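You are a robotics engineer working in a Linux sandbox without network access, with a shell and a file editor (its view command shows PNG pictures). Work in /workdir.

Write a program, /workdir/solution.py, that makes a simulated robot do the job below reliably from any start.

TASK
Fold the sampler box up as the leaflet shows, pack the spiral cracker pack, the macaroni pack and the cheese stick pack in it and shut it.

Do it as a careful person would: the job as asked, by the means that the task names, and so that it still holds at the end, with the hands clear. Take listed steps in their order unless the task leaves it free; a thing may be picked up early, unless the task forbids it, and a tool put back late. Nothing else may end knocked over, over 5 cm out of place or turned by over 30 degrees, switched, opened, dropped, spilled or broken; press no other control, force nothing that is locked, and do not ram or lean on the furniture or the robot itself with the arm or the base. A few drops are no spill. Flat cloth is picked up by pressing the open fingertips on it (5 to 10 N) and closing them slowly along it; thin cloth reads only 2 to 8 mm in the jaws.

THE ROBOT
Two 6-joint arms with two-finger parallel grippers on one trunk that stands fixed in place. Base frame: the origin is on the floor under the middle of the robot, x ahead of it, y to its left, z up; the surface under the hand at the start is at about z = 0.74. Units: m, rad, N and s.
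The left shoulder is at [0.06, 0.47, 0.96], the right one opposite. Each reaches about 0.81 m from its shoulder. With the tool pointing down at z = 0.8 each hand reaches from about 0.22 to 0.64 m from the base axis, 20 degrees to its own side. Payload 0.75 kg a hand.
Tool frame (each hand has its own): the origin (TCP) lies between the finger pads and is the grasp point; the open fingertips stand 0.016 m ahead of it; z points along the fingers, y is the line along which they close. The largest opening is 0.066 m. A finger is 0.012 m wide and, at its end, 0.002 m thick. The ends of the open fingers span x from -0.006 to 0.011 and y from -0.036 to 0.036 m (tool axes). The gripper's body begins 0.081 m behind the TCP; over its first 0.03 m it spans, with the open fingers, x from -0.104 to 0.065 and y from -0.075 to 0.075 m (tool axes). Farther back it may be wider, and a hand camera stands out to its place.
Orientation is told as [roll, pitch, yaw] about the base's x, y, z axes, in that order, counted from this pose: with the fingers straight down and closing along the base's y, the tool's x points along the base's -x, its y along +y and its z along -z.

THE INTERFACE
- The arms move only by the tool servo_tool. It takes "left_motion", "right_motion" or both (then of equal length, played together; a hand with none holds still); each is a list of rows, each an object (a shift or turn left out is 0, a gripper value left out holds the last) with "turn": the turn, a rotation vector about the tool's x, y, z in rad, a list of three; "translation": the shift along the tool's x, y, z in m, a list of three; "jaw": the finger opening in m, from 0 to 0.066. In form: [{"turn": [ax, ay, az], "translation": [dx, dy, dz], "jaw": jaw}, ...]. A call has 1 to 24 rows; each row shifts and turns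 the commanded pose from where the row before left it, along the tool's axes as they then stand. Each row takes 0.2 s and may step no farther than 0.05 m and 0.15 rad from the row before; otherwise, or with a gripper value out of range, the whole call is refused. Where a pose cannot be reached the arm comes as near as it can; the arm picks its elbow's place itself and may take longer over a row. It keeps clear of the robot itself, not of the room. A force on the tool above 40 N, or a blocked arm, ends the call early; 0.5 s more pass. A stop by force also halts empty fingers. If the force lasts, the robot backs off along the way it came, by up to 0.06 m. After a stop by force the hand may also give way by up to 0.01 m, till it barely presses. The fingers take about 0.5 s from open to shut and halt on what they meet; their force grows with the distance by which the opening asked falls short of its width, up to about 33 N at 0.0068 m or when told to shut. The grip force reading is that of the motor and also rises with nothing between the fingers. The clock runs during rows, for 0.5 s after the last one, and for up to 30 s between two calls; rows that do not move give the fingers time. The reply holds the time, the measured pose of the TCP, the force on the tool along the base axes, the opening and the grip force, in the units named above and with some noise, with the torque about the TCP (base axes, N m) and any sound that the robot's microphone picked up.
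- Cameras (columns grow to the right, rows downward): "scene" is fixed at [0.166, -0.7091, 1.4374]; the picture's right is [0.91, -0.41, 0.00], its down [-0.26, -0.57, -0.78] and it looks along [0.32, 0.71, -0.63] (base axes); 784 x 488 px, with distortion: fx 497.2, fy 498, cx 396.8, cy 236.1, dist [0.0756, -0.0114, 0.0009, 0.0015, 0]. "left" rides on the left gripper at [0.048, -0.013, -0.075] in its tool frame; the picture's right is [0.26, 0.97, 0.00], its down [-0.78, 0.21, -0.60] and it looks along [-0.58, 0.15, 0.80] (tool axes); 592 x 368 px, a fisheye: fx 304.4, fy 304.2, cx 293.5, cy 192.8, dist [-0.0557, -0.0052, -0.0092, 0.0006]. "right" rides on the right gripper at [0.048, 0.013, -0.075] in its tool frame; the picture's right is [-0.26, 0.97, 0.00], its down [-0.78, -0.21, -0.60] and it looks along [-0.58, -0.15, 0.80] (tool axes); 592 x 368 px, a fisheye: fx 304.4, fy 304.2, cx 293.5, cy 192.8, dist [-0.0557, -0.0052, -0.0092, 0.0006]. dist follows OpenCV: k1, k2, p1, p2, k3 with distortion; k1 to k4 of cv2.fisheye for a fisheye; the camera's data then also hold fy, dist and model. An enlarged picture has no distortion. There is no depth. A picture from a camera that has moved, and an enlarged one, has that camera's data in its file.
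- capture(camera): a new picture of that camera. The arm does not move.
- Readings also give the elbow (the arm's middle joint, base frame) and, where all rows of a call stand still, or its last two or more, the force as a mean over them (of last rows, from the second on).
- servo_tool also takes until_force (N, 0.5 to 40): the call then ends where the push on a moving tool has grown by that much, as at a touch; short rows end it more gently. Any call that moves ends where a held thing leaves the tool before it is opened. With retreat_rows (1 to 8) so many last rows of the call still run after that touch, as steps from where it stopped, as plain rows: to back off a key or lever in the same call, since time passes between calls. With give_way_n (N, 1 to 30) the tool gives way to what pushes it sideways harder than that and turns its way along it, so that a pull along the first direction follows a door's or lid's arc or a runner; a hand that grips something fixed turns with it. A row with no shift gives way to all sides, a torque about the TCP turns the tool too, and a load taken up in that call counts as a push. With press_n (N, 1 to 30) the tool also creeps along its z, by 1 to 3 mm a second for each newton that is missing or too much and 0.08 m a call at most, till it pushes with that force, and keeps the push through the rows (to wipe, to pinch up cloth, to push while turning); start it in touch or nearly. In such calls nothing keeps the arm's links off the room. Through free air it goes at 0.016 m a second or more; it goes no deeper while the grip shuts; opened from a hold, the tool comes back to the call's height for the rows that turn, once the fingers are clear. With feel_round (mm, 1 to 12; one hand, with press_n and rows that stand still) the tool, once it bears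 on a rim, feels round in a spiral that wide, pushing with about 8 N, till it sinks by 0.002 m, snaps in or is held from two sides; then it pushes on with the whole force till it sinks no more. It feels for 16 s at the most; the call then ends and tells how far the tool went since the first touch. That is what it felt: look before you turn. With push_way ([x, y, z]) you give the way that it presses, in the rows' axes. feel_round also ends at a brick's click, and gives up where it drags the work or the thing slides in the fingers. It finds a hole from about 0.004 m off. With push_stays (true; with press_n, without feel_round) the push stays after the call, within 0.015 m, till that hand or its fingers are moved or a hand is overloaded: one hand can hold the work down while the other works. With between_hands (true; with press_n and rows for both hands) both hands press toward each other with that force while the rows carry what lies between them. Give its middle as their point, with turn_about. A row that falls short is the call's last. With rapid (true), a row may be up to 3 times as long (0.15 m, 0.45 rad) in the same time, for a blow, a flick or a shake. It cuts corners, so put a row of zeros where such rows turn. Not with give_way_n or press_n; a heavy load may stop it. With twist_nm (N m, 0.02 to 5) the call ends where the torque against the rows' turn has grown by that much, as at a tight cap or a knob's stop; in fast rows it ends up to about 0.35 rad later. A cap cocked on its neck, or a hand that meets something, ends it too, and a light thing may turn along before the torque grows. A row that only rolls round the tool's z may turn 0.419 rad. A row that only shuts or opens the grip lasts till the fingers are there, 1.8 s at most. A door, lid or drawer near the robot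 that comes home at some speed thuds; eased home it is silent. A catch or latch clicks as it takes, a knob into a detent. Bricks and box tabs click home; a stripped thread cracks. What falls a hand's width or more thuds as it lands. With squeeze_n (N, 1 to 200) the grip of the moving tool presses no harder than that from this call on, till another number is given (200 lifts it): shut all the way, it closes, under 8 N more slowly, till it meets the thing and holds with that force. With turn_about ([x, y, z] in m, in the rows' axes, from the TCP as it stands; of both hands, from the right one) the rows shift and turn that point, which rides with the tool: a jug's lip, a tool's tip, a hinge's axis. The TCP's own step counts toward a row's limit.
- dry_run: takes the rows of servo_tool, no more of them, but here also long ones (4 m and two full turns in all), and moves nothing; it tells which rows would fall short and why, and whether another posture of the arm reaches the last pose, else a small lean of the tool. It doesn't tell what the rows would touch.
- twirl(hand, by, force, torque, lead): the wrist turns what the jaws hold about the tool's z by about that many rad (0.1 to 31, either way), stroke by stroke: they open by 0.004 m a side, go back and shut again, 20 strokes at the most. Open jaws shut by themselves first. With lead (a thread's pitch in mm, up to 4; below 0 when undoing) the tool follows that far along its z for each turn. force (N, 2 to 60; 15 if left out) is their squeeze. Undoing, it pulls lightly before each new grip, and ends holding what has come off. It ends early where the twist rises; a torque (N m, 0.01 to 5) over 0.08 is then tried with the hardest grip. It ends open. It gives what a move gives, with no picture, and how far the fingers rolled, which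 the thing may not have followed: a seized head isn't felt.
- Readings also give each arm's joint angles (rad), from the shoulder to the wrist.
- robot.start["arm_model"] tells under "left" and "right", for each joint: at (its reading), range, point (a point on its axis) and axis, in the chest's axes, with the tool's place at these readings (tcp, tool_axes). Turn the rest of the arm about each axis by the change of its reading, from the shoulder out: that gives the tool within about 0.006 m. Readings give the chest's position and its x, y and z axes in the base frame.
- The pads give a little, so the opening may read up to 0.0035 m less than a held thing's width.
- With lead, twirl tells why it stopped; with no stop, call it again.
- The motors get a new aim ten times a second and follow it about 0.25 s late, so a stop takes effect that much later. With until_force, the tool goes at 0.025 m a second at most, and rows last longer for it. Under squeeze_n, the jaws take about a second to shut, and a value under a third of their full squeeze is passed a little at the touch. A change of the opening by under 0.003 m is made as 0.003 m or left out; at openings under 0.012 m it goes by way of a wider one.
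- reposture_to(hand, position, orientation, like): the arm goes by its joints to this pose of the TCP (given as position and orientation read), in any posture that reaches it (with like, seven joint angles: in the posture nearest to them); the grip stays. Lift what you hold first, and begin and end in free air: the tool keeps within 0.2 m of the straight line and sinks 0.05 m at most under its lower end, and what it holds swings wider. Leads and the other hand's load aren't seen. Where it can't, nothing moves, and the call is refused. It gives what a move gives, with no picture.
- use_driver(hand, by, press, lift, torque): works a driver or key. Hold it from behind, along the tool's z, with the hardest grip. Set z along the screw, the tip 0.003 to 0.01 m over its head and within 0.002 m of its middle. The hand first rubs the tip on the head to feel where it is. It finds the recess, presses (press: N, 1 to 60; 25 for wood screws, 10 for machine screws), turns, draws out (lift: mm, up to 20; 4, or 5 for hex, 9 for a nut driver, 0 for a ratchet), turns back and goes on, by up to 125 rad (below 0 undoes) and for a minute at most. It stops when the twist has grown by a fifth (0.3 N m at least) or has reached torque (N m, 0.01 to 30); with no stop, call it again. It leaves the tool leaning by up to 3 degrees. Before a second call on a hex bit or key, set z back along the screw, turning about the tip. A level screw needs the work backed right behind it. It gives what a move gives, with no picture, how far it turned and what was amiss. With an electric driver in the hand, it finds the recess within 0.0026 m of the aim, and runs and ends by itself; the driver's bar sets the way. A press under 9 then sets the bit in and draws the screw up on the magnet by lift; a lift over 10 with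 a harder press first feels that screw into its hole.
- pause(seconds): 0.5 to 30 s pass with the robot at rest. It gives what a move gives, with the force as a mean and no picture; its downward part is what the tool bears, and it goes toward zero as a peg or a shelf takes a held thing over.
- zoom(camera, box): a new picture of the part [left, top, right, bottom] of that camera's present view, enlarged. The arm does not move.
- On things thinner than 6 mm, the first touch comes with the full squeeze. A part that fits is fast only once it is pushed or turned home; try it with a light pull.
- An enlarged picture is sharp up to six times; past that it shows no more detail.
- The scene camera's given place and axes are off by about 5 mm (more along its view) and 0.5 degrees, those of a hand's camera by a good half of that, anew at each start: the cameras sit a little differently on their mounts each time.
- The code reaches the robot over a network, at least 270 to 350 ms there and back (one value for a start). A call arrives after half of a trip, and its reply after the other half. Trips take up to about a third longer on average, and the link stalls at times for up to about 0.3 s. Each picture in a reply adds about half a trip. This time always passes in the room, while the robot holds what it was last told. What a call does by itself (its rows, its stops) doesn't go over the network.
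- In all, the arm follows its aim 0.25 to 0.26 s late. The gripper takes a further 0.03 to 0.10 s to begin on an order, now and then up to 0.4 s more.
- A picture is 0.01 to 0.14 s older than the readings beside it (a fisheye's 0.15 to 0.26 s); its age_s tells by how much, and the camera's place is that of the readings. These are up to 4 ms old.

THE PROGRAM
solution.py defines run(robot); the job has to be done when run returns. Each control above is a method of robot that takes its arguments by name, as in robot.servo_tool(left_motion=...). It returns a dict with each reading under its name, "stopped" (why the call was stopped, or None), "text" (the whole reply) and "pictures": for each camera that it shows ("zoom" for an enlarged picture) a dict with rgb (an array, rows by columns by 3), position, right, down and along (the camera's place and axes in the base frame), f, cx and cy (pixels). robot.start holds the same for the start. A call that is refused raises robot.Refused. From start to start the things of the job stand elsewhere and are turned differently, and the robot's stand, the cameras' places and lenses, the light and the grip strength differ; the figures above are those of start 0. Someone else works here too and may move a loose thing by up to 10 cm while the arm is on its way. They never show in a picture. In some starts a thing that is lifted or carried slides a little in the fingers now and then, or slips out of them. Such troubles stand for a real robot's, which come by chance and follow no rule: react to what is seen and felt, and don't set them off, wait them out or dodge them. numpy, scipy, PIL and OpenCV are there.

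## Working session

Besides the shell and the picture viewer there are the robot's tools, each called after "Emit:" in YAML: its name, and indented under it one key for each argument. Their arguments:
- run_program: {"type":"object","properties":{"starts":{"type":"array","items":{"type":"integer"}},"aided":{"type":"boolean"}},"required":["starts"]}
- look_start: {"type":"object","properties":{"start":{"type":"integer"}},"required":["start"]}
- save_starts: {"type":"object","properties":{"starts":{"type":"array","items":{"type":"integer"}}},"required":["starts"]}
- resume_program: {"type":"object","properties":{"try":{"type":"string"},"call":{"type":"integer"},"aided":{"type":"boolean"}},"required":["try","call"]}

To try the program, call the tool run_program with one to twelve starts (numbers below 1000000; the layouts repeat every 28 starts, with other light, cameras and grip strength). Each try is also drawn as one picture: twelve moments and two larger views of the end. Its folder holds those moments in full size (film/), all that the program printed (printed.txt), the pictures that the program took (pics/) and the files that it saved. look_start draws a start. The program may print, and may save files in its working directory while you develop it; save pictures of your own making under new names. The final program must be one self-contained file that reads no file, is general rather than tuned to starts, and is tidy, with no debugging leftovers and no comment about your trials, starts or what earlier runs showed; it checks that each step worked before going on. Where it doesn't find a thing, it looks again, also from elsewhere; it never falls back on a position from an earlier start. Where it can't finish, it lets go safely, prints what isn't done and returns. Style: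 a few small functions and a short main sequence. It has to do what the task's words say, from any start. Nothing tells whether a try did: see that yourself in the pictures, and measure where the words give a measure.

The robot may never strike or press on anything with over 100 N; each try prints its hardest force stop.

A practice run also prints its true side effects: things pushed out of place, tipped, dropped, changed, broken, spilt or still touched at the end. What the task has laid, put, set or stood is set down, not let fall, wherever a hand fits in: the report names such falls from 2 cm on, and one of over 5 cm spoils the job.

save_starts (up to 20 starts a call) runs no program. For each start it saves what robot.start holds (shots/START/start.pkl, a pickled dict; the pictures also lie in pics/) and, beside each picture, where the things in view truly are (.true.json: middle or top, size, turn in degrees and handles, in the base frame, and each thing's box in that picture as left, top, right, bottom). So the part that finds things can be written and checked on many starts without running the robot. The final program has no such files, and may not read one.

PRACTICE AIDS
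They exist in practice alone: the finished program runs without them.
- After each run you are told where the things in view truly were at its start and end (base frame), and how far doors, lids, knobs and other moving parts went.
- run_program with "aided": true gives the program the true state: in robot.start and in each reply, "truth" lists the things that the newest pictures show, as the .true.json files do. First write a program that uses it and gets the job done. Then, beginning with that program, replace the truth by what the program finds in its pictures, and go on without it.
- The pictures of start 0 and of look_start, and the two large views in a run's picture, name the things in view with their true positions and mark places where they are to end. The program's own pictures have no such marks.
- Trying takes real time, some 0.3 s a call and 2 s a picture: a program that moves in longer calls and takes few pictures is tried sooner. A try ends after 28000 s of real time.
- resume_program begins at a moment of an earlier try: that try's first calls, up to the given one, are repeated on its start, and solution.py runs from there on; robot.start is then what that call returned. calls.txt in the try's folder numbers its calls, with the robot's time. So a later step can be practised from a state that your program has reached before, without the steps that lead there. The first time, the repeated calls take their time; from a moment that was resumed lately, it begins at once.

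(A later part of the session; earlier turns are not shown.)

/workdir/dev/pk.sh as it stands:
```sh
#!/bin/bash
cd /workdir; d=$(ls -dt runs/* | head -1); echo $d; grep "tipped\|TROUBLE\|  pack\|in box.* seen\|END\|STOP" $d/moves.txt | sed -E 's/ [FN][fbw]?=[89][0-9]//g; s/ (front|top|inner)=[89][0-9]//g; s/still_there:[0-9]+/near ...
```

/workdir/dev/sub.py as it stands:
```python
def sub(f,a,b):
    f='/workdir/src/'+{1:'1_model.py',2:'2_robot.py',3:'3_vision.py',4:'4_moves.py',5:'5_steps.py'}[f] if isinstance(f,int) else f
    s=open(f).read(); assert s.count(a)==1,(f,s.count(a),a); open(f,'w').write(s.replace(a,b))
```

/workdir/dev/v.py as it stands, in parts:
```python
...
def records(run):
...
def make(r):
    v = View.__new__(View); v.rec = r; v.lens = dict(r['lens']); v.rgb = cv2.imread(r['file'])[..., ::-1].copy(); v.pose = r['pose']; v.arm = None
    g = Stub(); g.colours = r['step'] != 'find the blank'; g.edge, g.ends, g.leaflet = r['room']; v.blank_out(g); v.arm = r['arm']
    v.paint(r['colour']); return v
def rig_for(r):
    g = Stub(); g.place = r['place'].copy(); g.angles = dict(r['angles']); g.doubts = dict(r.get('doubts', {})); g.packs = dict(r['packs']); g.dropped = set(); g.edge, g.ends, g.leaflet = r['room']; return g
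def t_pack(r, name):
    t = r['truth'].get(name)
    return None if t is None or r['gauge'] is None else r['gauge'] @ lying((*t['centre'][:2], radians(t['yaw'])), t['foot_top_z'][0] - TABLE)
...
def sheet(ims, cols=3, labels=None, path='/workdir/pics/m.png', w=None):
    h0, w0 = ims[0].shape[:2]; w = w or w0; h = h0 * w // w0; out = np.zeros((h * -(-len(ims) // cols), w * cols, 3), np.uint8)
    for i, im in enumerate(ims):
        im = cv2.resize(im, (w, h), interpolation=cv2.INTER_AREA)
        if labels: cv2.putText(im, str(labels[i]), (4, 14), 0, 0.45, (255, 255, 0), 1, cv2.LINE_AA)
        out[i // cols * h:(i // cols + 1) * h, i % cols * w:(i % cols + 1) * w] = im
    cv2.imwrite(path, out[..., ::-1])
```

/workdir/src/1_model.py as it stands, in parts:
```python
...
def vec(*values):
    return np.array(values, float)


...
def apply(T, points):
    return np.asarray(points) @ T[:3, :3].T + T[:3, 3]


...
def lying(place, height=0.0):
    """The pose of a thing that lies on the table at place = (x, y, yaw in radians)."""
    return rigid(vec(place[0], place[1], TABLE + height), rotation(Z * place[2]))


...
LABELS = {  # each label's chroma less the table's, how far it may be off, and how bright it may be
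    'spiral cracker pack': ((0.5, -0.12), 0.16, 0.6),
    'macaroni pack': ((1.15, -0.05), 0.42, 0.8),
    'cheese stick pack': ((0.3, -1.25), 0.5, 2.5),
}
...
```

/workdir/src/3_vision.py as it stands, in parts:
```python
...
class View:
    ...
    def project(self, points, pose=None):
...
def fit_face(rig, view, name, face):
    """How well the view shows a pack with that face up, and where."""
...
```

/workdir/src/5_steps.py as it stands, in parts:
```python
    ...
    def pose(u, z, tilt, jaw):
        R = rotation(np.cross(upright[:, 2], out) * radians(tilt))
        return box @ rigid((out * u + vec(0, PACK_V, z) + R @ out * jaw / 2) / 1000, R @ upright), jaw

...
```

Emit:
resume_program:
  try: "runs/084_start232"
  call: 426
  aided: true

```text
start 232: the program crashed; ended at 1018 s after 31 calls; force stops 0; side effects: none; picture: runs/092_start232/film.png
truly, at the start (base frame, m): sampler box middle [0.348, 0.094, 0.741], turned 167.0 degrees; spiral cracker pack middle [0.516, 0.351, 0.754], turned -19.0 degrees; sampler box inside top [0.347, 0.093, 0.743], turned 167.0 degrees; macaroni pack middle [0.402, 0.356, 0.754], turned 22.0 degrees; cheese stick pack middle [0.45, -0.382, 0.754], turned -127.0 degrees; sampler box back wall middle [0.324, -0.01, 0.741], turned to -0.0 degrees (shut 90.0, open 0.0); sampler box lid middle [0.301, -0.11, 0.741], turned to -0.0 degrees (shut 90.0, open 0.0); sampler box inner wall middle [0.384, 0.255, 0.741], turned to -0.0 degrees (shut 90.0, open 0.0); sampler box left back ear middle [0.433, -0.035, 0.741], turned to 0.0 degrees (shut 90.0, open 0.0); sampler box wall top middle [0.378, 0.227, 0.741], turned to -0.0 degrees (shut 90.0, open 0.0); sampler box left lid wing middle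 [0.399, -0.135, 0.741], turned to 0.0 degrees (shut 90.0, open 0.0); sampler box left front ear middle [0.481, 0.174, 0.741], turned to -0.0 degrees (shut 90.0, open 0.0); sampler box front wall middle [0.372, 0.199, 0.741], turned to -0.0 degrees (shut 90.0, open 0.0); sampler box right back ear middle [0.215, 0.015, 0.741], turned to 0.0 degrees (shut 90.0, open 0.0); sampler box right lid wing middle [0.201, -0.09, 0.741], turned to 0.0 degrees (shut 90.0, open 0.0); sampler box leaflet middle [0.592, 0.057, 0.89], turned -91.0 degrees
truly, at the end (base frame, m): sampler box middle [0.408, 0.045, 0.741], turned 179.0 degrees; spiral cracker pack middle [0.559, 0.337, 0.754], turned -18.0 degrees; sampler box inside top [0.408, 0.043, 0.743], turned 179.0 degrees; macaroni pack middle [0.402, 0.356, 0.754], turned 22.0 degrees; cheese stick pack middle [0.45, -0.382, 0.754], turned -127.0 degrees; sampler box wall top middle [0.41, 0.123, 0.792], turned to 92.7 degrees (shut 90.0, open 0.0); sampler box front wall middle [0.41, 0.127, 0.767], turned to 89.5 degrees (shut 90.0, open 0.0); sampler box inner wall middle [0.41, 0.12, 0.767], turned to 86.5 degrees (shut 90.0, open 0.0); sampler box leaflet middle [0.592, 0.057, 0.89], turned -91.0 degrees; sampler box lid flap middle [0.403, -0.252, 0.76], turned to 56.4 degrees (shut 90.0, open 0.0); sampler box left side middle [0.494, 0.043, 0.767], turned to 91.4 degrees (shut 90.0, open 0.0); sampler box right lid wing middle [0.325, -0.166, 0.762], turned to 97.2 degrees (shut 90.0, open 0.0); sampler box right side middle [0.323, 0.046, 0.767], turned to 91.5 degrees (shut 90.0, open 0.0); sampler box lid middle [0.405, -0.164, 0.742], turned to -0.3 degrees (shut 90.0, open 0.0); sampler box left lid wing middle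 [0.484, -0.169, 0.762], turned to 97.4 degrees (shut 90.0, open 0.0); sampler box left back ear middle [0.464, -0.033, 0.766], turned to 93.8 degrees (shut 90.0, open 0.0)
truly, parts that move: sampler box back wall turns from 90 (shut) to 0 (open) degrees: -0 at the start, -0.1 to 0.5 on the way, 0.5 at the end; sampler box lid turns from 90 (shut) to 0 (open) degrees: -0 at the start, -0.3 to 0.1 on the way, -0.3 at the end; sampler box inner wall turns from 90 (shut) to 0 (open) degrees: -0 at the start, -0 to 86.5 on the way, 86.5 at the end; sampler box left back ear turns from 90 (shut) to 0 (open) degrees: 0 at the start, 0 to 94 on the way, 93.8 at the end; sampler box wall top turns from 90 (shut) to 0 (open) degrees: -0 at the start, -0 to 92.7 on the way, 92.7 at the end; sampler box left lid wing turns from 90 (shut) to 0 (open) degrees: 0 at the start, 0 to 97.4 on the way, 97.4 at the end; sampler box left front ear turns from 90 (shut) to 0 (open) degrees: -0 at the start, -0 to 89.6 on the way, 89.6 at the end; sampler box front wall turns from 90 (shut) to 0 (open) degrees: -0 at the start, -0 to 89.5 on the way, 89.5 at the end
Traceback (most recent call last):
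  File "solution.py", line 1865, in run
    persist(rig, step, *arguments)
    ~~~~~~~^^^^^^^^^^^^^^^^^^^^^^^
  File "solution.py", line 1705, in persist
    return step(rig, *arguments)
  File "solution.py", line 1894, in put_in
    TIPS[name] -= 1; tip_over(rig, name)
                     ~~~~~~~~^^^^^^^^^^^
  File "solution.py", line 1880, in tip_over
    Rs = [axes(-Z, s * way) for s in (1, -1)]; R = next(R for R in Rs if arm.at_ease(rigid(P[:3, 3] + 0.03 * Z, R), 0.01, 0) is not None)
                                                   ~~~~^^^^^^^^^^^^^^^^^^^^^^^^^^^^^^^^^^^^^^^^^^^^^^^^^^^^^^^^^^^^^^^^^^^^^^^^^^^^^^^^^^
StopIteration
```

```bash
cd /workdir && dev/pk.sh
```

```text
runs/092_start232
  pack 430 spiral find err [ 0.8 -1.   0. ] -0.9 0.59
  pack 432 spiral find err [ 0.4 -1.6  0. ] -0.9 0.63
  tipped spiral cracker pack 0
  pack 445 spiral find err [ 0.3 -0.4  0. ] -0.9 0.64
  tipped spiral cracker pack 0
  pack 457 spiral find err [-1. -1.  0.] -3.4 0.61
```

```bash
cd /workdir && cat > dev/t46.py <<'E'
import sys; sys.path.insert(0,'/workdir/dev')
from v import *
ims=[];labs=[]
for run in ('090_start232','091_start232'):
  try: R=records(run)
  except Exception as e: print(run,e); continue
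  for r in R:
    for name in LABELS:
      t=r['truth'].get(name)
      if t and t['tilt']>45 and r['arm']:
        v=make(r); c=apply(r['gauge'],vec(*t['centre'])); p=v.project(c).astype(int); eye=v.pose[:3,3]
        ob=np.degrees(np.arctan2(norm(c[:2]-eye[:2]),eye[2]-c[2]))
        if not (0<p[0]<592 and 0<p[1]<368) or ob<17 or ob>60: continue
        im=cv2.copyMakeBorder(cv2.imread(r['file'])[...,::-1].copy(),100,100,100,100,0)[p[1]+30:p[1]+170,p[0]+30:p[0]+170]
        if im.shape[:2]==(140,140): ims.append(cv2.resize(im,(210,210),interpolation=cv2.INTER_CUBIC)); labs.append(f"{run[:3]} {r['n']} {name[:4]} {ob:.0f}")
print(len(ims)); sheet(ims[:18],6,labs)
E
python3 dev/t46.py
```

```text
19
```

View /workdir/pics/m.png

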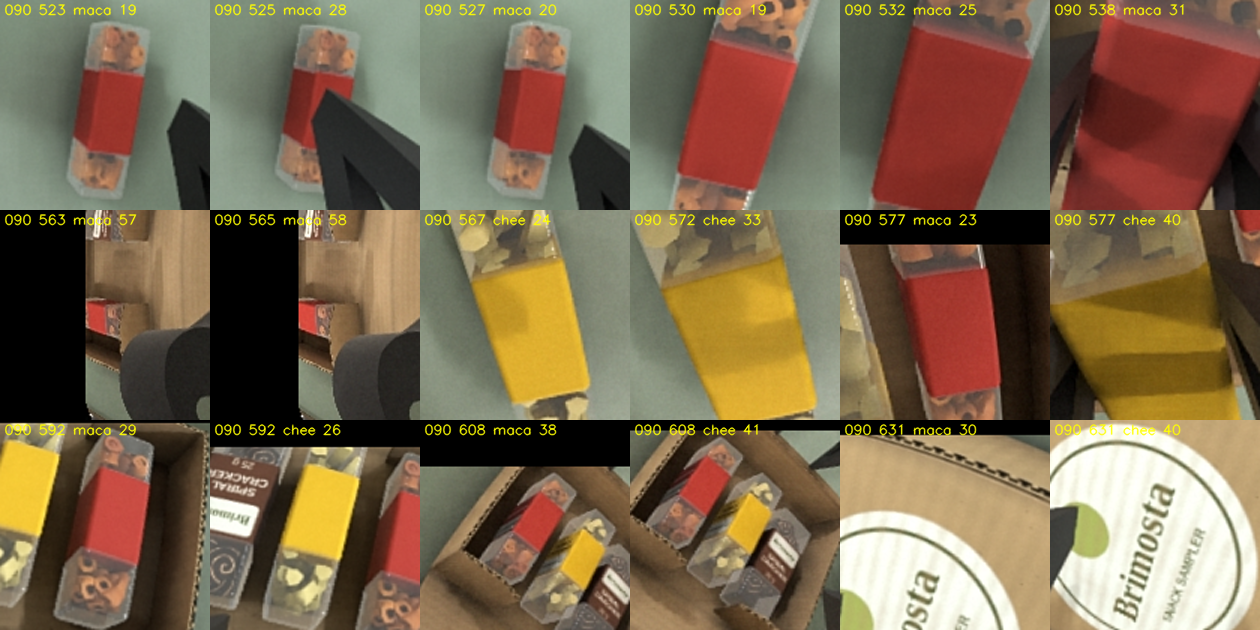

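```bash
cd /workdir && cat > dev/t48.py <<'E'
import sys; sys.path.insert(0,'/workdir/dev')
from v import *
# plain-face score that a pack would get if its label were painted over; and false hits of the plain faces
for run in sorted(glob.glob('/workdir/runs/'+sys.argv[1]+'*')):
    R=records(os.path.basename(run)); out=[]; false=[]
    for r in R:
        if not r['arm'] or 'find_pack' not in r['who']: continue
        g=rig_for(r)
        for name in LABELS:
            t=r['truth'].get(name)
            if r['gauge'] is None: continue
            v=make(r); T=t_pack(r,name); eye=v.pose[:3,3]
            if t and t['tilt']>10: continue
            if T is not None and norm(T[:2,3]-r['place'][:2])<0.09 and norm(T[:2,3]-eye[:2])<0.13 and name.split()[0] in r['step']:
                s,p=fit_face(g,v,name,'label')
                if s<0.53: continue
                P=lying(p,0.028); quad=v.project(apply(P,np.array([(-18,-23,0),(18,-23,0),(18,23,0),(-18,23,0)])/1000))
                m=cv2.fillConvexPoly(np.zeros(v.green.shape,np.uint8),np.int32(quad),1)>0
                v.tint[m]=LABELS[name][0]; v.bright[m]=0.4
                s2,p2=fit_face(g,v,name,'bottom'); out.append(f'{name[0]}{s2:.2f}')
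            elif T is None or norm(T[:2,3]-eye[:2])>0.3:
                false.append((round(float(max(fit_face(g,v,name,f)[0] for f in ('side','bottom'))),2),name[0],r['n']))
    print(run[-3:],' '.join(out),'| false',max(false),len(false),flush=True)
E
(python3 dev/t48.py 081 > /tmp/a.txt &  python3 dev/t48.py 084 > /tmp/b.txt; wait); cat /tmp/a.txt /tmp/b.txt
```

```text
220 s0.55 m0.59 c0.53 | false (0.42, 'm', 503) 14
221 s0.57 m0.61 c0.53 | false (0.37, 'm', 504) 16
222 s0.54 m0.60 c0.53 | false (0.32, 's', 55) 13
223 s0.54 | false (0.21, 's', 580) 22
224 s0.56 m0.59 c0.53 | false (0.46, 'm', 572) 12
225 s0.54 m0.61 c0.53 | false (0.05, 'm', 58) 22
226 s0.53 m0.62 c0.53 | false (0.49, 'm', 505) 15
227 s0.56 m0.61 c0.53 | false (0.08, 's', 496) 11
228 s0.55 m0.60 c0.52 | false (0.01, 's', 523) 15
229 s0.55 m0.60 c0.55 | false (0.17, 's', 543) 17
230 s0.54 m0.60 c0.52 | false (0.29, 's', 73) 33
231 s0.56 m0.59 c0.56 | false (0.43, 'm', 531) 15
232 s0.55 m0.63 c0.56 | false (0.54, 'm', 462) 12
233 s0.54 m0.60 c0.54 | false (0.08, 's', 488) 13
234  | false (0.0, 's', 69) 77
235 s0.53 m0.59 c0.53 | false (0.15, 's', 67) 33
236 s0.53 m0.57 c0.55 | false (0.05, 's', 582) 20
237 s0.55 m0.59 c0.53 | false (0.01, 'c', 508) 17
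238 s0.53 m0.61 c0.56 | false (0.0, 's', 519) 13
239 s0.55 m0.58 c0.51 | false (0.48, 'm', 590) 40
240 s0.57 m0.60 c0.54 | false (0.46, 'm', 486) 21
241 s0.55 m0.60 c0.55 | false (0.09, 's', 52) 14
242 s0.56 m0.60 c0.53 | false (0.03, 's', 469) 13
243 s0.54 m0.61 c0.53 | false (0.05, 's', 518) 17
```

```bash
cd /workdir && python3 - <<'E'
import sys; sys.path.insert(0,'dev')
from sub import sub
sub(3,"return 0.7 * (share(band)","return 0.78 * (share(band)")
E
cat > dev/t49.py <<'E'
import sys; sys.path.insert(0,'/workdir/dev')
from v import *
for run,n,name in (('084_start232',462,1),('081_start226',505,1),('084_start239',590,1),('081_start222',55,0),('081_start230',73,0),('084_start239',None,0)):
    name=list(LABELS)[name]
    for r in records(run):
        if (r['n']==n or n is None and 45<r['n']<90) and r['arm']:
            v=make(r); g=rig_for(r); T=t_pack(r,name)
            if n is None and (T is None or norm(T[:2,3]-v.pose[:2,3])>0.2): continue
            s,p=max(fit_face(g,v,name,f) for f in (('side','bottom') if n else ('label',)))
            print(run,r['n'],name[:5],round(s,2),np.round(p,3),None if T is None else T[:2,3],v.pose[:3,3],r['file'][-16:])
E
python3 dev/t49.py
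```

```text
084_start232 462 macar 0.6 [0.41 0.33 2.  ] [0.41 0.36] [0.38 0.03 1.03] ics/517_left.png
081_start226 505 macar 0.55 [0.35 0.33 4.62] [0.35 0.38] [0.39 0.03 1.02] ics/561_left.png
084_start239 590 macar 0.53 [0.43 0.3  4.94] [0.43 0.34] [0.4  0.04 1.02] ics/650_left.png
081_start222 55 spira 0.35 [0.59 0.32 0.38] [0.61 0.32] [0.31 0.35 1.02] ics/071_left.png
081_start230 73 spira 0.32 [0.56 0.26 3.96] [0.58 0.27] [0.31 0.12 1.02] ics/096_left.png
084_start239 48 spira 0.29 [0.62 0.32 3.52] [0.63 0.31] [0.5  0.35 1.02] ics/064_left.png
084_start239 88 spira 0.48 [0.64 0.31 2.63] [0.63 0.31] [0.5  0.35 1.02] ics/115_left.png
```

```bash
cd /workdir && python3 - <<'E'
import sys; sys.path.insert(0,'/workdir/dev')
from v import *
R=records('084_start239'); ims=[];labs=[]
for r in R:
    if 45<r['n']<100 and r['arm']=='left' and 'find_pack' in r['who']:
        v=make(r); T=t_pack(r,'spiral cracker pack'); s,p=fit_face(rig_for(r),v,'spiral cracker pack','label')
        ims.append(v.rgb); labs.append(f"{r['n']} {s:.2f} {np.round(v.pose[:2,3],2)}")
sheet(ims[:9],3,labs,w=420)
E
```

```text
(no output)
```

View /workdir/pics/m.png

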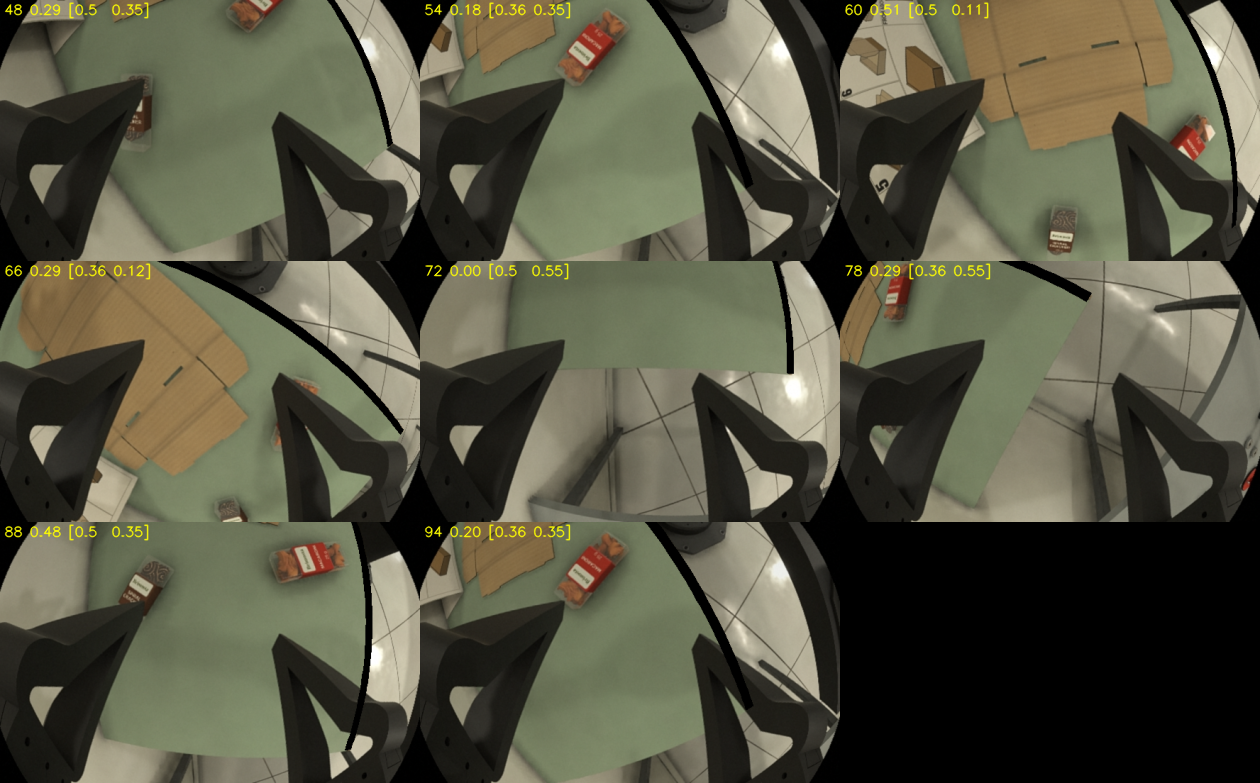

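```bash
cd /workdir && ls dev | head -100 && cat src/4_moves.py
```

```text
L.py
b.sh
col.py
core.py
devsrc.py
e1.py
e2.py
e3.py
ends.py
extra.py
extra_slide.py
extra_slip.py
fa.sh
fake.py
fake2.py
final.sh
g.sh
hooks.py
l.sh
lib0.py
lib1.py
m.py
m.sh
mk.sh
pk.sh
reach.py
rect.py
smoke.py
solution_077.py
src_062
src_064
src_073
src_076
src_079
src_084
steps.py
steps_054.py
sub.py
t1.py
t10.py
t11.py
t12.py
t13.py
t14.py
t15.py
t16.py
t17.py
t18.py
t19.py
t2.py
t20.py
t21.py
t22.py
t23.py
t24.py
t25.py
t26.py
t27.py
t28.py
t29.py
t3.py
t30.py
t31.py
t32.py
t33.py
t34.py
t35.py
t36.py
t37.py
t38.py
t39.py
t4.py
t40.py
t41.py
t42.py
t43.py
t44.py
t45.py
t46.py
t47.py
t48.py
t49.py
t5.py
t6.py
t7.py
t8.py
t9.py
tk.sh
v.py
# ---------------------------------------------------------------------------------------------- looking

def viewpoint(arm, eye, target, roll):
    """The hand pose that has its camera at eye, with target in sight just beyond the fingertips."""
    gaze = axes(unit(vec(-0.44, 0.11 * arm.side, 0.9)), vec(0.26 * arm.side, 0.97, 0))
    R = axes(unit(target - eye), spin(roll) @ V) @ gaze.T
    return rigid(eye + R @ vec(-0.048, 0.013 * arm.side, 0.075 + TIP), R)


def look(arm, eye, target):
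    """A view of target from eye or, where the arm does not get there, from nearer its own side."""
    lift(arm)
    things = arm.rig.things()
    for share in (0, 0.15, 0.3, 0.5):
        spot = eye + share * (vec(0.33, 0.4 * arm.side, 1.05) - eye)
        poses = [viewpoint(arm, spot, target, roll) for roll in range(-180, 180, 30)]
        postures = [(arm.at_ease(T, 0.025, things=things), T) for T in poses]
        options = [(np.abs(q - arm.aim).max(), T) for q, T in postures if q is not None]
        if options:
            arm.travel(min(options, key=lambda option: option[0])[1], 66 if arm.load is None else None)
            break
    return View(arm.rig, arm)


def inspect(arm, eye=(0, 0, 250), target=(0, -30, 0)):
    """Look at the box, also from elsewhere, till its place is known."""
    rig, views, guess = arm.rig, [], arm.rig.place
    for aside in ((0, 0, 0), (-90, 40 * arm.side, 20), (60, 90 * arm.side, 0), (-40, -60 * arm.side, 60)):
        view = look(arm, *apply(lying(guess), np.array([vec(*eye) + aside, target]) / 1000))
        guess = rough_place([view], rig.place, rig.angles, 0.13, np.arange(-30, 31, 5))
        guess = rough_place([view], guess, rig.angles, 0.04, np.arange(-6, 7, 2))
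        doubt = fit_box(rig, views + [view], (rig.place, guess), 0.01)
        if doubt is None:
            views = []
        elif doubt < 0.0016:
            return
        else:
            views, guess = views + [view], rig.place
    rig.expect({name: rig.angles[name] for name in CREASES if rig.doubts[name] and name != 'wall top'})
    raise Trouble('the box cannot be made out')


def locate(arm):
    """Follow the box's small shifts from where the hand is, or else from above."""
    rig, believed, here = arm.rig, arm.rig.place, arm.tip(arm.aim)
    jaw = np.clip(arm.width, 0, 66) if arm.load is None else None
    if fit_box(rig, [View(rig, arm)], [rig.place], 0.0025) is None:
        inspect(arm)
        arm.travel(moved(here, max(0, 70 - 1000 * (here[2, 3] - TABLE))), jaw)
    require(np.abs((rig.place - believed) * (1, 1, 0.2)).max() < 0.012, 'the box has moved')


def check(arm, name, rest, eye, target, slack=22):
    """See that a crease has come to rest at about that angle."""
    inspect(arm, eye, target)
    require(abs(arm.rig.angles[name] - rest) < slack, f'the {name} stands at {arm.rig.angles[name]:.0f} degrees')
    arm.rig.expect({name: rest}, 1)


def calibration_poses(arm):
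    """Eight views of the blank from postures that differ as much as they can."""
    rig, random, found = arm.rig, np.random.default_rng(0), []
    for _ in range(1500):
        target = apply(rig.box, random.uniform((-0.03, -0.05, 0), (0.03, 0.08, 0)) - 0.12 * V * (arm.side < 0))
        eye = target + random.uniform((-0.2, -0.05, 0.17), (0.08, 0.25, 0.27)) * (1, arm.side, 1)
        T = viewpoint(arm, eye, target, random.uniform(-100, 100))
        q = arm.at_ease(T, 0.035) if T[2, 2] < -0.45 and T[2, 3] > TABLE + 0.075 else None
        if q is not None and abs(q[3]) < 1.3 and len(found) < 100:
            found.append((q * (2, 2, 1.5, 1.5, 1.5, 0.6), T))
        if len(found) == 100:
            break
    require(len(found) >= 8, 'the blank lies out of reach')
    chosen = [max(found, key=lambda option: option[1][2, 3])]
    while len(chosen) < 8:
        chosen.append(max(found, key=lambda option: min(norm(option[0] - q) for q, _ in chosen)))
    return [T for _, T in chosen]


def survey(rig):
    """Find the blank and the table, and calibrate both arms and their cameras on the blank's outline."""
    rig.colours, (rig.left.errors, rig.right.errors) = {}, np.zeros((2, 18))
    views = [View(rig), View(rig, rig.left), View(rig, rig.right)]
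    rig.play({arm: arm.plan([parked(arm)]) for arm in rig.arms})
    views.append(View(rig))
    rig.place = rough_place(views, vec(0.42, 0.05, 0), rig.angles, 0.32, np.arange(-60, 61, 3))
    measure_table(rig, views)
    rig.leaflet = rig.edge + 0.335, -1, 1
    fits = {}

    def add(view, *reaches):
        fit = fit_camera(rig, view, reaches)
        if fit:
            fits[view] = fit
            adjust(rig, fits)

    for view in views[::3]:
        add(view, 10, 6, 4, 3)
    for arm in rig.arms:
        for T in calibration_poses(arm):
            with suppress(Trouble):  # a view from as near as the arm gets serves as well
                arm.travel(T, 66)
            add(View(rig, arm), 40, 25, 15, 8, 4, 3)
        park(arm)
    views = [view for view in fits if view.arm] + [View(rig, arm) for arm in rig.arms]
    for view in views[-2:]:
        rig.colours[view.arm.name] = np.median([other.colour for other in views if other.arm is view.arm], 0)
        view.paint(rig.colours[view.arm.name])
    measure_table(rig, views)
    for view in fits:
        view.blank_out(rig)
        view.paint(view.colour)
    fits = {view: fit for view in fits for fit in [fit_camera(rig, view, (4, 3, 2), (0.003, 0.015))] if fit}
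    agreeing = [view.arm for view, misfit in adjust(rig, fits).items() if misfit < 40]
    require(min(map(agreeing.count, rig.arms)) >= 5, 'the views of the blank do not agree')


def find_pack(rig, name):
    """Look where a pack was last seen, then all over the table."""
    spots = [vec(rig.edge + x, y * side, TABLE) for y in (0.35, 0.12, 0.55) for x in (0.24, 0.1) for side in (1, -1)]
    if name in rig.packs:
        last = rig.packs[name][:3, 3]
        spots = [last] + sorted(spots, key=lambda spot: norm(spot - last))
    for spot in spots:
        arm = rig.left if spot[1] > 0 else rig.right
        park(arm.other)
        view = look(arm, spot + vec(-0.05, 0, 0.28), spot)
        found = {pack: fit_pack(rig, view, pack) for pack in LABELS}
        for pack, T in found.items():
            if T is not None and (pack == name or norm(gap(T, rig.packs.get(pack, T))[:3]) < 0.13):
                rig.packs[pack] = T
        if found[name] is not None:
            return
    raise Trouble(f'the {name} cannot be found')


# ---------------------------------------------------------------------------------------------- handling

def parked(arm):
    return rigid(vec(0.3, 0.42 * arm.side, 1.0), DOWN)


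def lift(arm):
    """Stop pushing and rise above the walls."""
    here, arm.holds = arm.tip(), None
    if here[2, 3] < TABLE + 0.08:
        arm.go([here, moved(here, 95 - 1000 * (here[2, 3] - TABLE))])


def park(arm):
    if norm(gap(arm.tip(), parked(arm))[:3]) > 0.05:
        lift(arm)
        arm.travel(parked(arm))


def bear(arm, T, force):
    """Press down at T with about that force; return the push that it takes."""
    push = force - 9
    arm.go([T, (T, None, push)])
    for _ in range(3):
        require(gap(T, arm.tip())[2] < 0.011, 'the fingers find nothing to press on')
        if force - arm.force[2] < 2.5:
            break
        push += min(force - arm.force[2], 8)
        arm.go([(T, None, push)])
    return push


def press(arm, T, force):
    arm.go([moved(T, 7)])
    arm.settle(2)
    bear(arm, T, force)


def hold(arm, v, slant, jaw=44, z=3.5, force=24):
    """Pin the box to the table with the open fingertips, at v on its centre line."""
    if arm.holds != v:
        spot = lambda: arm.rig.pose((0, v, z), lean(0, slant * arm.side), -U * arm.side)
        lift(arm)
        park(arm.other)
        arm.travel(moved(spot(), 70), jaw)
        locate(arm)
        press(arm, spot(), force)
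        arm.holds = v


def close_on(arm, way, squeeze, name, widths=(1, 5)):
    """Shut the jaws along a way, wait till they have stopped, and see that they hold something that wide."""
    arm.go(way, squeeze_n=squeeze)
    for _ in range(3):
        if arm.grip < 2 or arm.width > widths[1]:
            arm.rig.pause(0.6)
    require(widths[0] < arm.width < widths[1], f'the fingers missed the {name}')


def drag_spot(arm, ends):
    """A hand pose in the box's frame, on a panel that still lies flat, that is in reach at both ends of a drag."""
    rig = arm.rig
    if rig.packed:
        rows = [-110] if arm.side > 0 else [-250]
    else:
        flat = rig.angles['front wall'] + rig.angles['inner wall'] < 10
        rows = (-200, -160, -250) if arm.side < 0 else (160, 110, 40) if flat else [-10]
    for roll, v, u in grid((0, 40, -40), rows, (0, 50, -50)).reshape(-1, 3):
        grip = rigid(vec(u, v, 3.5) / 1000, spin(roll) @ axes(lean(0, 15 * arm.side), -U * arm.side))
        if all((T @ grip)[0, 3] > rig.edge + 0.02 and arm.at_ease(moved(T @ grip, z), 0.02, 0) is not None
               for T in ends for z in (0, 70)):
            return grip
    raise Trouble('the box lies out of reach')


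def drag(rig, goal):
    """Slide the box to the place goal under a fingertip of each hand."""
    for arm in rig.arms:
        park(arm)
    grips = {arm: drag_spot(arm, (rig.box, lying(goal))) for arm in rig.arms}
    for arm in rig.arms:
        arm.travel(moved(rig.box @ grips[arm], 70), 66)
    locate(rig.right)
    spots = {arm: (rig.box @ grip, lying(goal) @ grip) for arm, grip in grips.items()}
    rig.play({arm: arm.plan([(moved(start, z), 0) for z in (70, 60, 40, 20, 7, 0)] + [(start, 0, 10)])
              for arm, (start, _) in spots.items()}, squeeze_n=200)
    plans = {}
    for arm, (start, end) in spots.items():
        push = np.clip(21 - 0.65 * arm.force[2], 5, 12) * (0.55 * unit(gap(end, start)[:3] + 1e-6) - Z)
        plans[arm] = arm.plan([(start, None, push * Z)] + [(end, None, push)] * 3, 10)
    rig.place = (rig.place + goal) / 2
    with suppress(Trouble):  # where a finger jams, the box has come only part of the way
        rig.play(plans)
        rig.place = goal
    rig.play({arm: arm.plan([arm.tip(), moved(arm.tip(), 90)]) for arm in rig.arms})
    park(rig.right)
    inspect(rig.left)


def bring_box(rig, nearest=0.372, farthest=0.41, inset=0.04, toward=0, slack=1):
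    """See that the box lies square before the robot, its middle between these x and inset from the table's edge.

    Where the edge keeps it far out, it also goes toward the left or right hand, whichever has to reach across.
    """
    nearest = max(nearest, rig.edge + inset)
    farthest = max(farthest, nearest + 0.02)
    middle = (nearest + farthest) / 2
    goal = vec(middle, WORK_Y + toward * max(0, middle - 0.4), 0)
    for _ in range(8):
        if (np.abs(rig.place - goal) < slack * vec(farthest - middle, 0.012, radians(3))).all():
            return
        clear_way(rig, goal)
        drag(rig, goal)
    raise Trouble('the box does not slide into place')


def make_room(rig, end, toward):
    """Bring the box to where a hand fits beside its far or near edge, with table under the fingers."""
    if end == 'far':
        farthest = min(0.393, rig.leaflet[0] - 0.175)
        bring_box(rig, min(0.372, farthest - 0.02), farthest, toward=1.5)
    else:
        bring_box(rig, 0.397, 0.43, inset=0.088, toward=toward)


class Crease:
    """The moves by which one hand raises a flat panel.  Points are (outward from the hinge, up)."""

    def __init__(self, arm, name, hinge, outward, length, y, slant=0):
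        self.arm, self.rig, self.name, self.length = arm, arm.rig, name, length
        self.hinge, self.outward, self.upright = vec(*hinge, 0), outward, axes(lean(0, slant * arm.side), y)

    def outer(self, point, tilt=0, jaw=66):
        """The hand pose with the outer fingertip at point, tilted toward the hinge."""
        R = rotation(np.cross(self.outward, Z) * radians(tilt))
        middle = self.hinge + self.outward * point[0] + Z * point[1] - R @ self.outward * jaw / 2
        return self.rig.box @ rigid(middle / 1000, R @ self.upright)

    def inner(self, point, tilt, jaw):
        return self.outer(vec(*point) + jaw * polar(tilt), tilt, jaw)

    def edge(self, angle, inset=0):
        """A point on the panel's underside, inset from its free edge."""
        return vec(0, 1.5) + polar(angle) * (self.length - inset) + polar(angle - 90) * 1.5

    def force(self, angle, newtons):
        along, up = polar(angle) * newtons
        return self.rig.box[:3, :3] @ (self.outward * along + Z * up)

    def felt_angle(self):
        T = inv(self.rig.box) @ self.arm.tip()
        finger = 1000 * T[:3, 3] + T[:3, 1] * np.sign(T[:3, 1] @ self.outward) * self.arm.width / 2 - self.hinge
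        return np.degrees(np.arctan2(finger[2] - 1.5, finger @ self.outward)) + 1.5

    def pinch(self, top, tilt, inset):
        """Pin the card behind the crease, close the other finger on the panel's edge and roll the edge up."""
        arm, span = self.arm, self.length + inset - 1
        wide = min(66, span + 9)
        at = lambda tilt, jaw, z=0: self.inner((-inset, 3.5 + z), tilt, jaw)
        arm.go([(at(tilt, wide, 20), wide), at(tilt, wide, 7)])
        arm.settle()
        push = bear(arm, at(tilt, wide), 28)
        arm.go([(at(tilt, span + slack), 0, push) for slack in (5, 2, 0, 0, 0)], squeeze_n=12)
        arm.go([(at(t, span - t / 10), 0, push) for t in (0, 3, 6, 10, 15, *range(20, top - 2, 6), top)])
        here, wide = arm.tip(), min(66, arm.width + 9)
        aside = here[:3, 1] * np.sign(here[:3, 1] @ self.rig.box[:3, :3] @ self.outward) * (wide - arm.width) / 2
        arm.go([(here, 0, arm.push / 2), (moved(here, 0, aside), wide, 2),
                *[(moved(here, z, aside), wide) for z in (2, 4, 12)], (moved(here, 20, aside), 66)])

    def seen_angle(self, rise):
        """Measure the panel's angle, which should have grown by about that much."""
        angle = self.rig.angles[self.name] + rise
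        self.rig.expect({self.name: angle}, 20 if angle > 2 else 0)
        locate(self.arm)
        return self.rig.angles[self.name]

    def break_in(self, tops, inset):
        """Pinch the panel up, a little and then more, till a finger fits under its edge.  Returns its angle."""
        angle = self.seen_angle(0)
        for tilt in (-2.3, -2.3, -1.5, -3, -2, -1, -2.3):
            if angle < 14.5:
                self.pinch(tops[1] if angle > 6 else tops[0], tilt, inset)
                angle = self.seen_angle(9)
        require(angle >= 14.5, f'the {self.name} slips out of the pinch')
        return angle

    def stand_up(self, tops=(24, 30), inset=8):
        """Lead the panel's edge along its arc with the outer finger till it stands upright."""
        arm = self.arm
        arm.travel(self.inner((-7, 70), 0, 66), 66)
        angle = self.break_in(tops, inset)
        start = min(angle, 50)
        under = self.edge(start)[1] - 4 if start < 28 else 14
        arc = [*np.arange(start + 4, 55, 5), 60, 70, 80, 90]
        if angle < 62:
            arm.go([self.outer((self.length + 7, 40), 10), self.outer((self.length + 6, 9))])
            arm.settle()
            approach = self.length + 2, 4.5
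        else:
            approach = self.edge(start) + (0, 30)
        self.rig.expect({self.name: 50})
        leading = lambda t: self.outer(self.edge(t) - (0, np.interp(t, (55, 80), (under, 16))))
        arm.go([self.outer(approach)] +
               [(leading(t), 66, self.force(180, 4 if t < 65 else 2)) for t in (start, start, *arc)])

    def pushing(self, angle, newtons=0):
        return self.outer(self.edge(angle, 13), -4), 66, self.force(angle + 90, newtons)

    def ease_back(self, top):
        self.arm.go([self.pushing(t) for t in np.linspace(top, 95, 4)] +
                    [self.outer(self.edge(80)), self.outer(self.edge(80) + (0, 30))])

    def take_as_handle(self, pose, squeeze):
        """Close the jaws on the upright panel, with the outer finger staying at pose(jaw)."""
        close_on(self.arm, [(pose(jaw), jaw) for jaw in (55, 44, 33, 22, 11, 3, 0, 0, 0)], squeeze, self.name)
```

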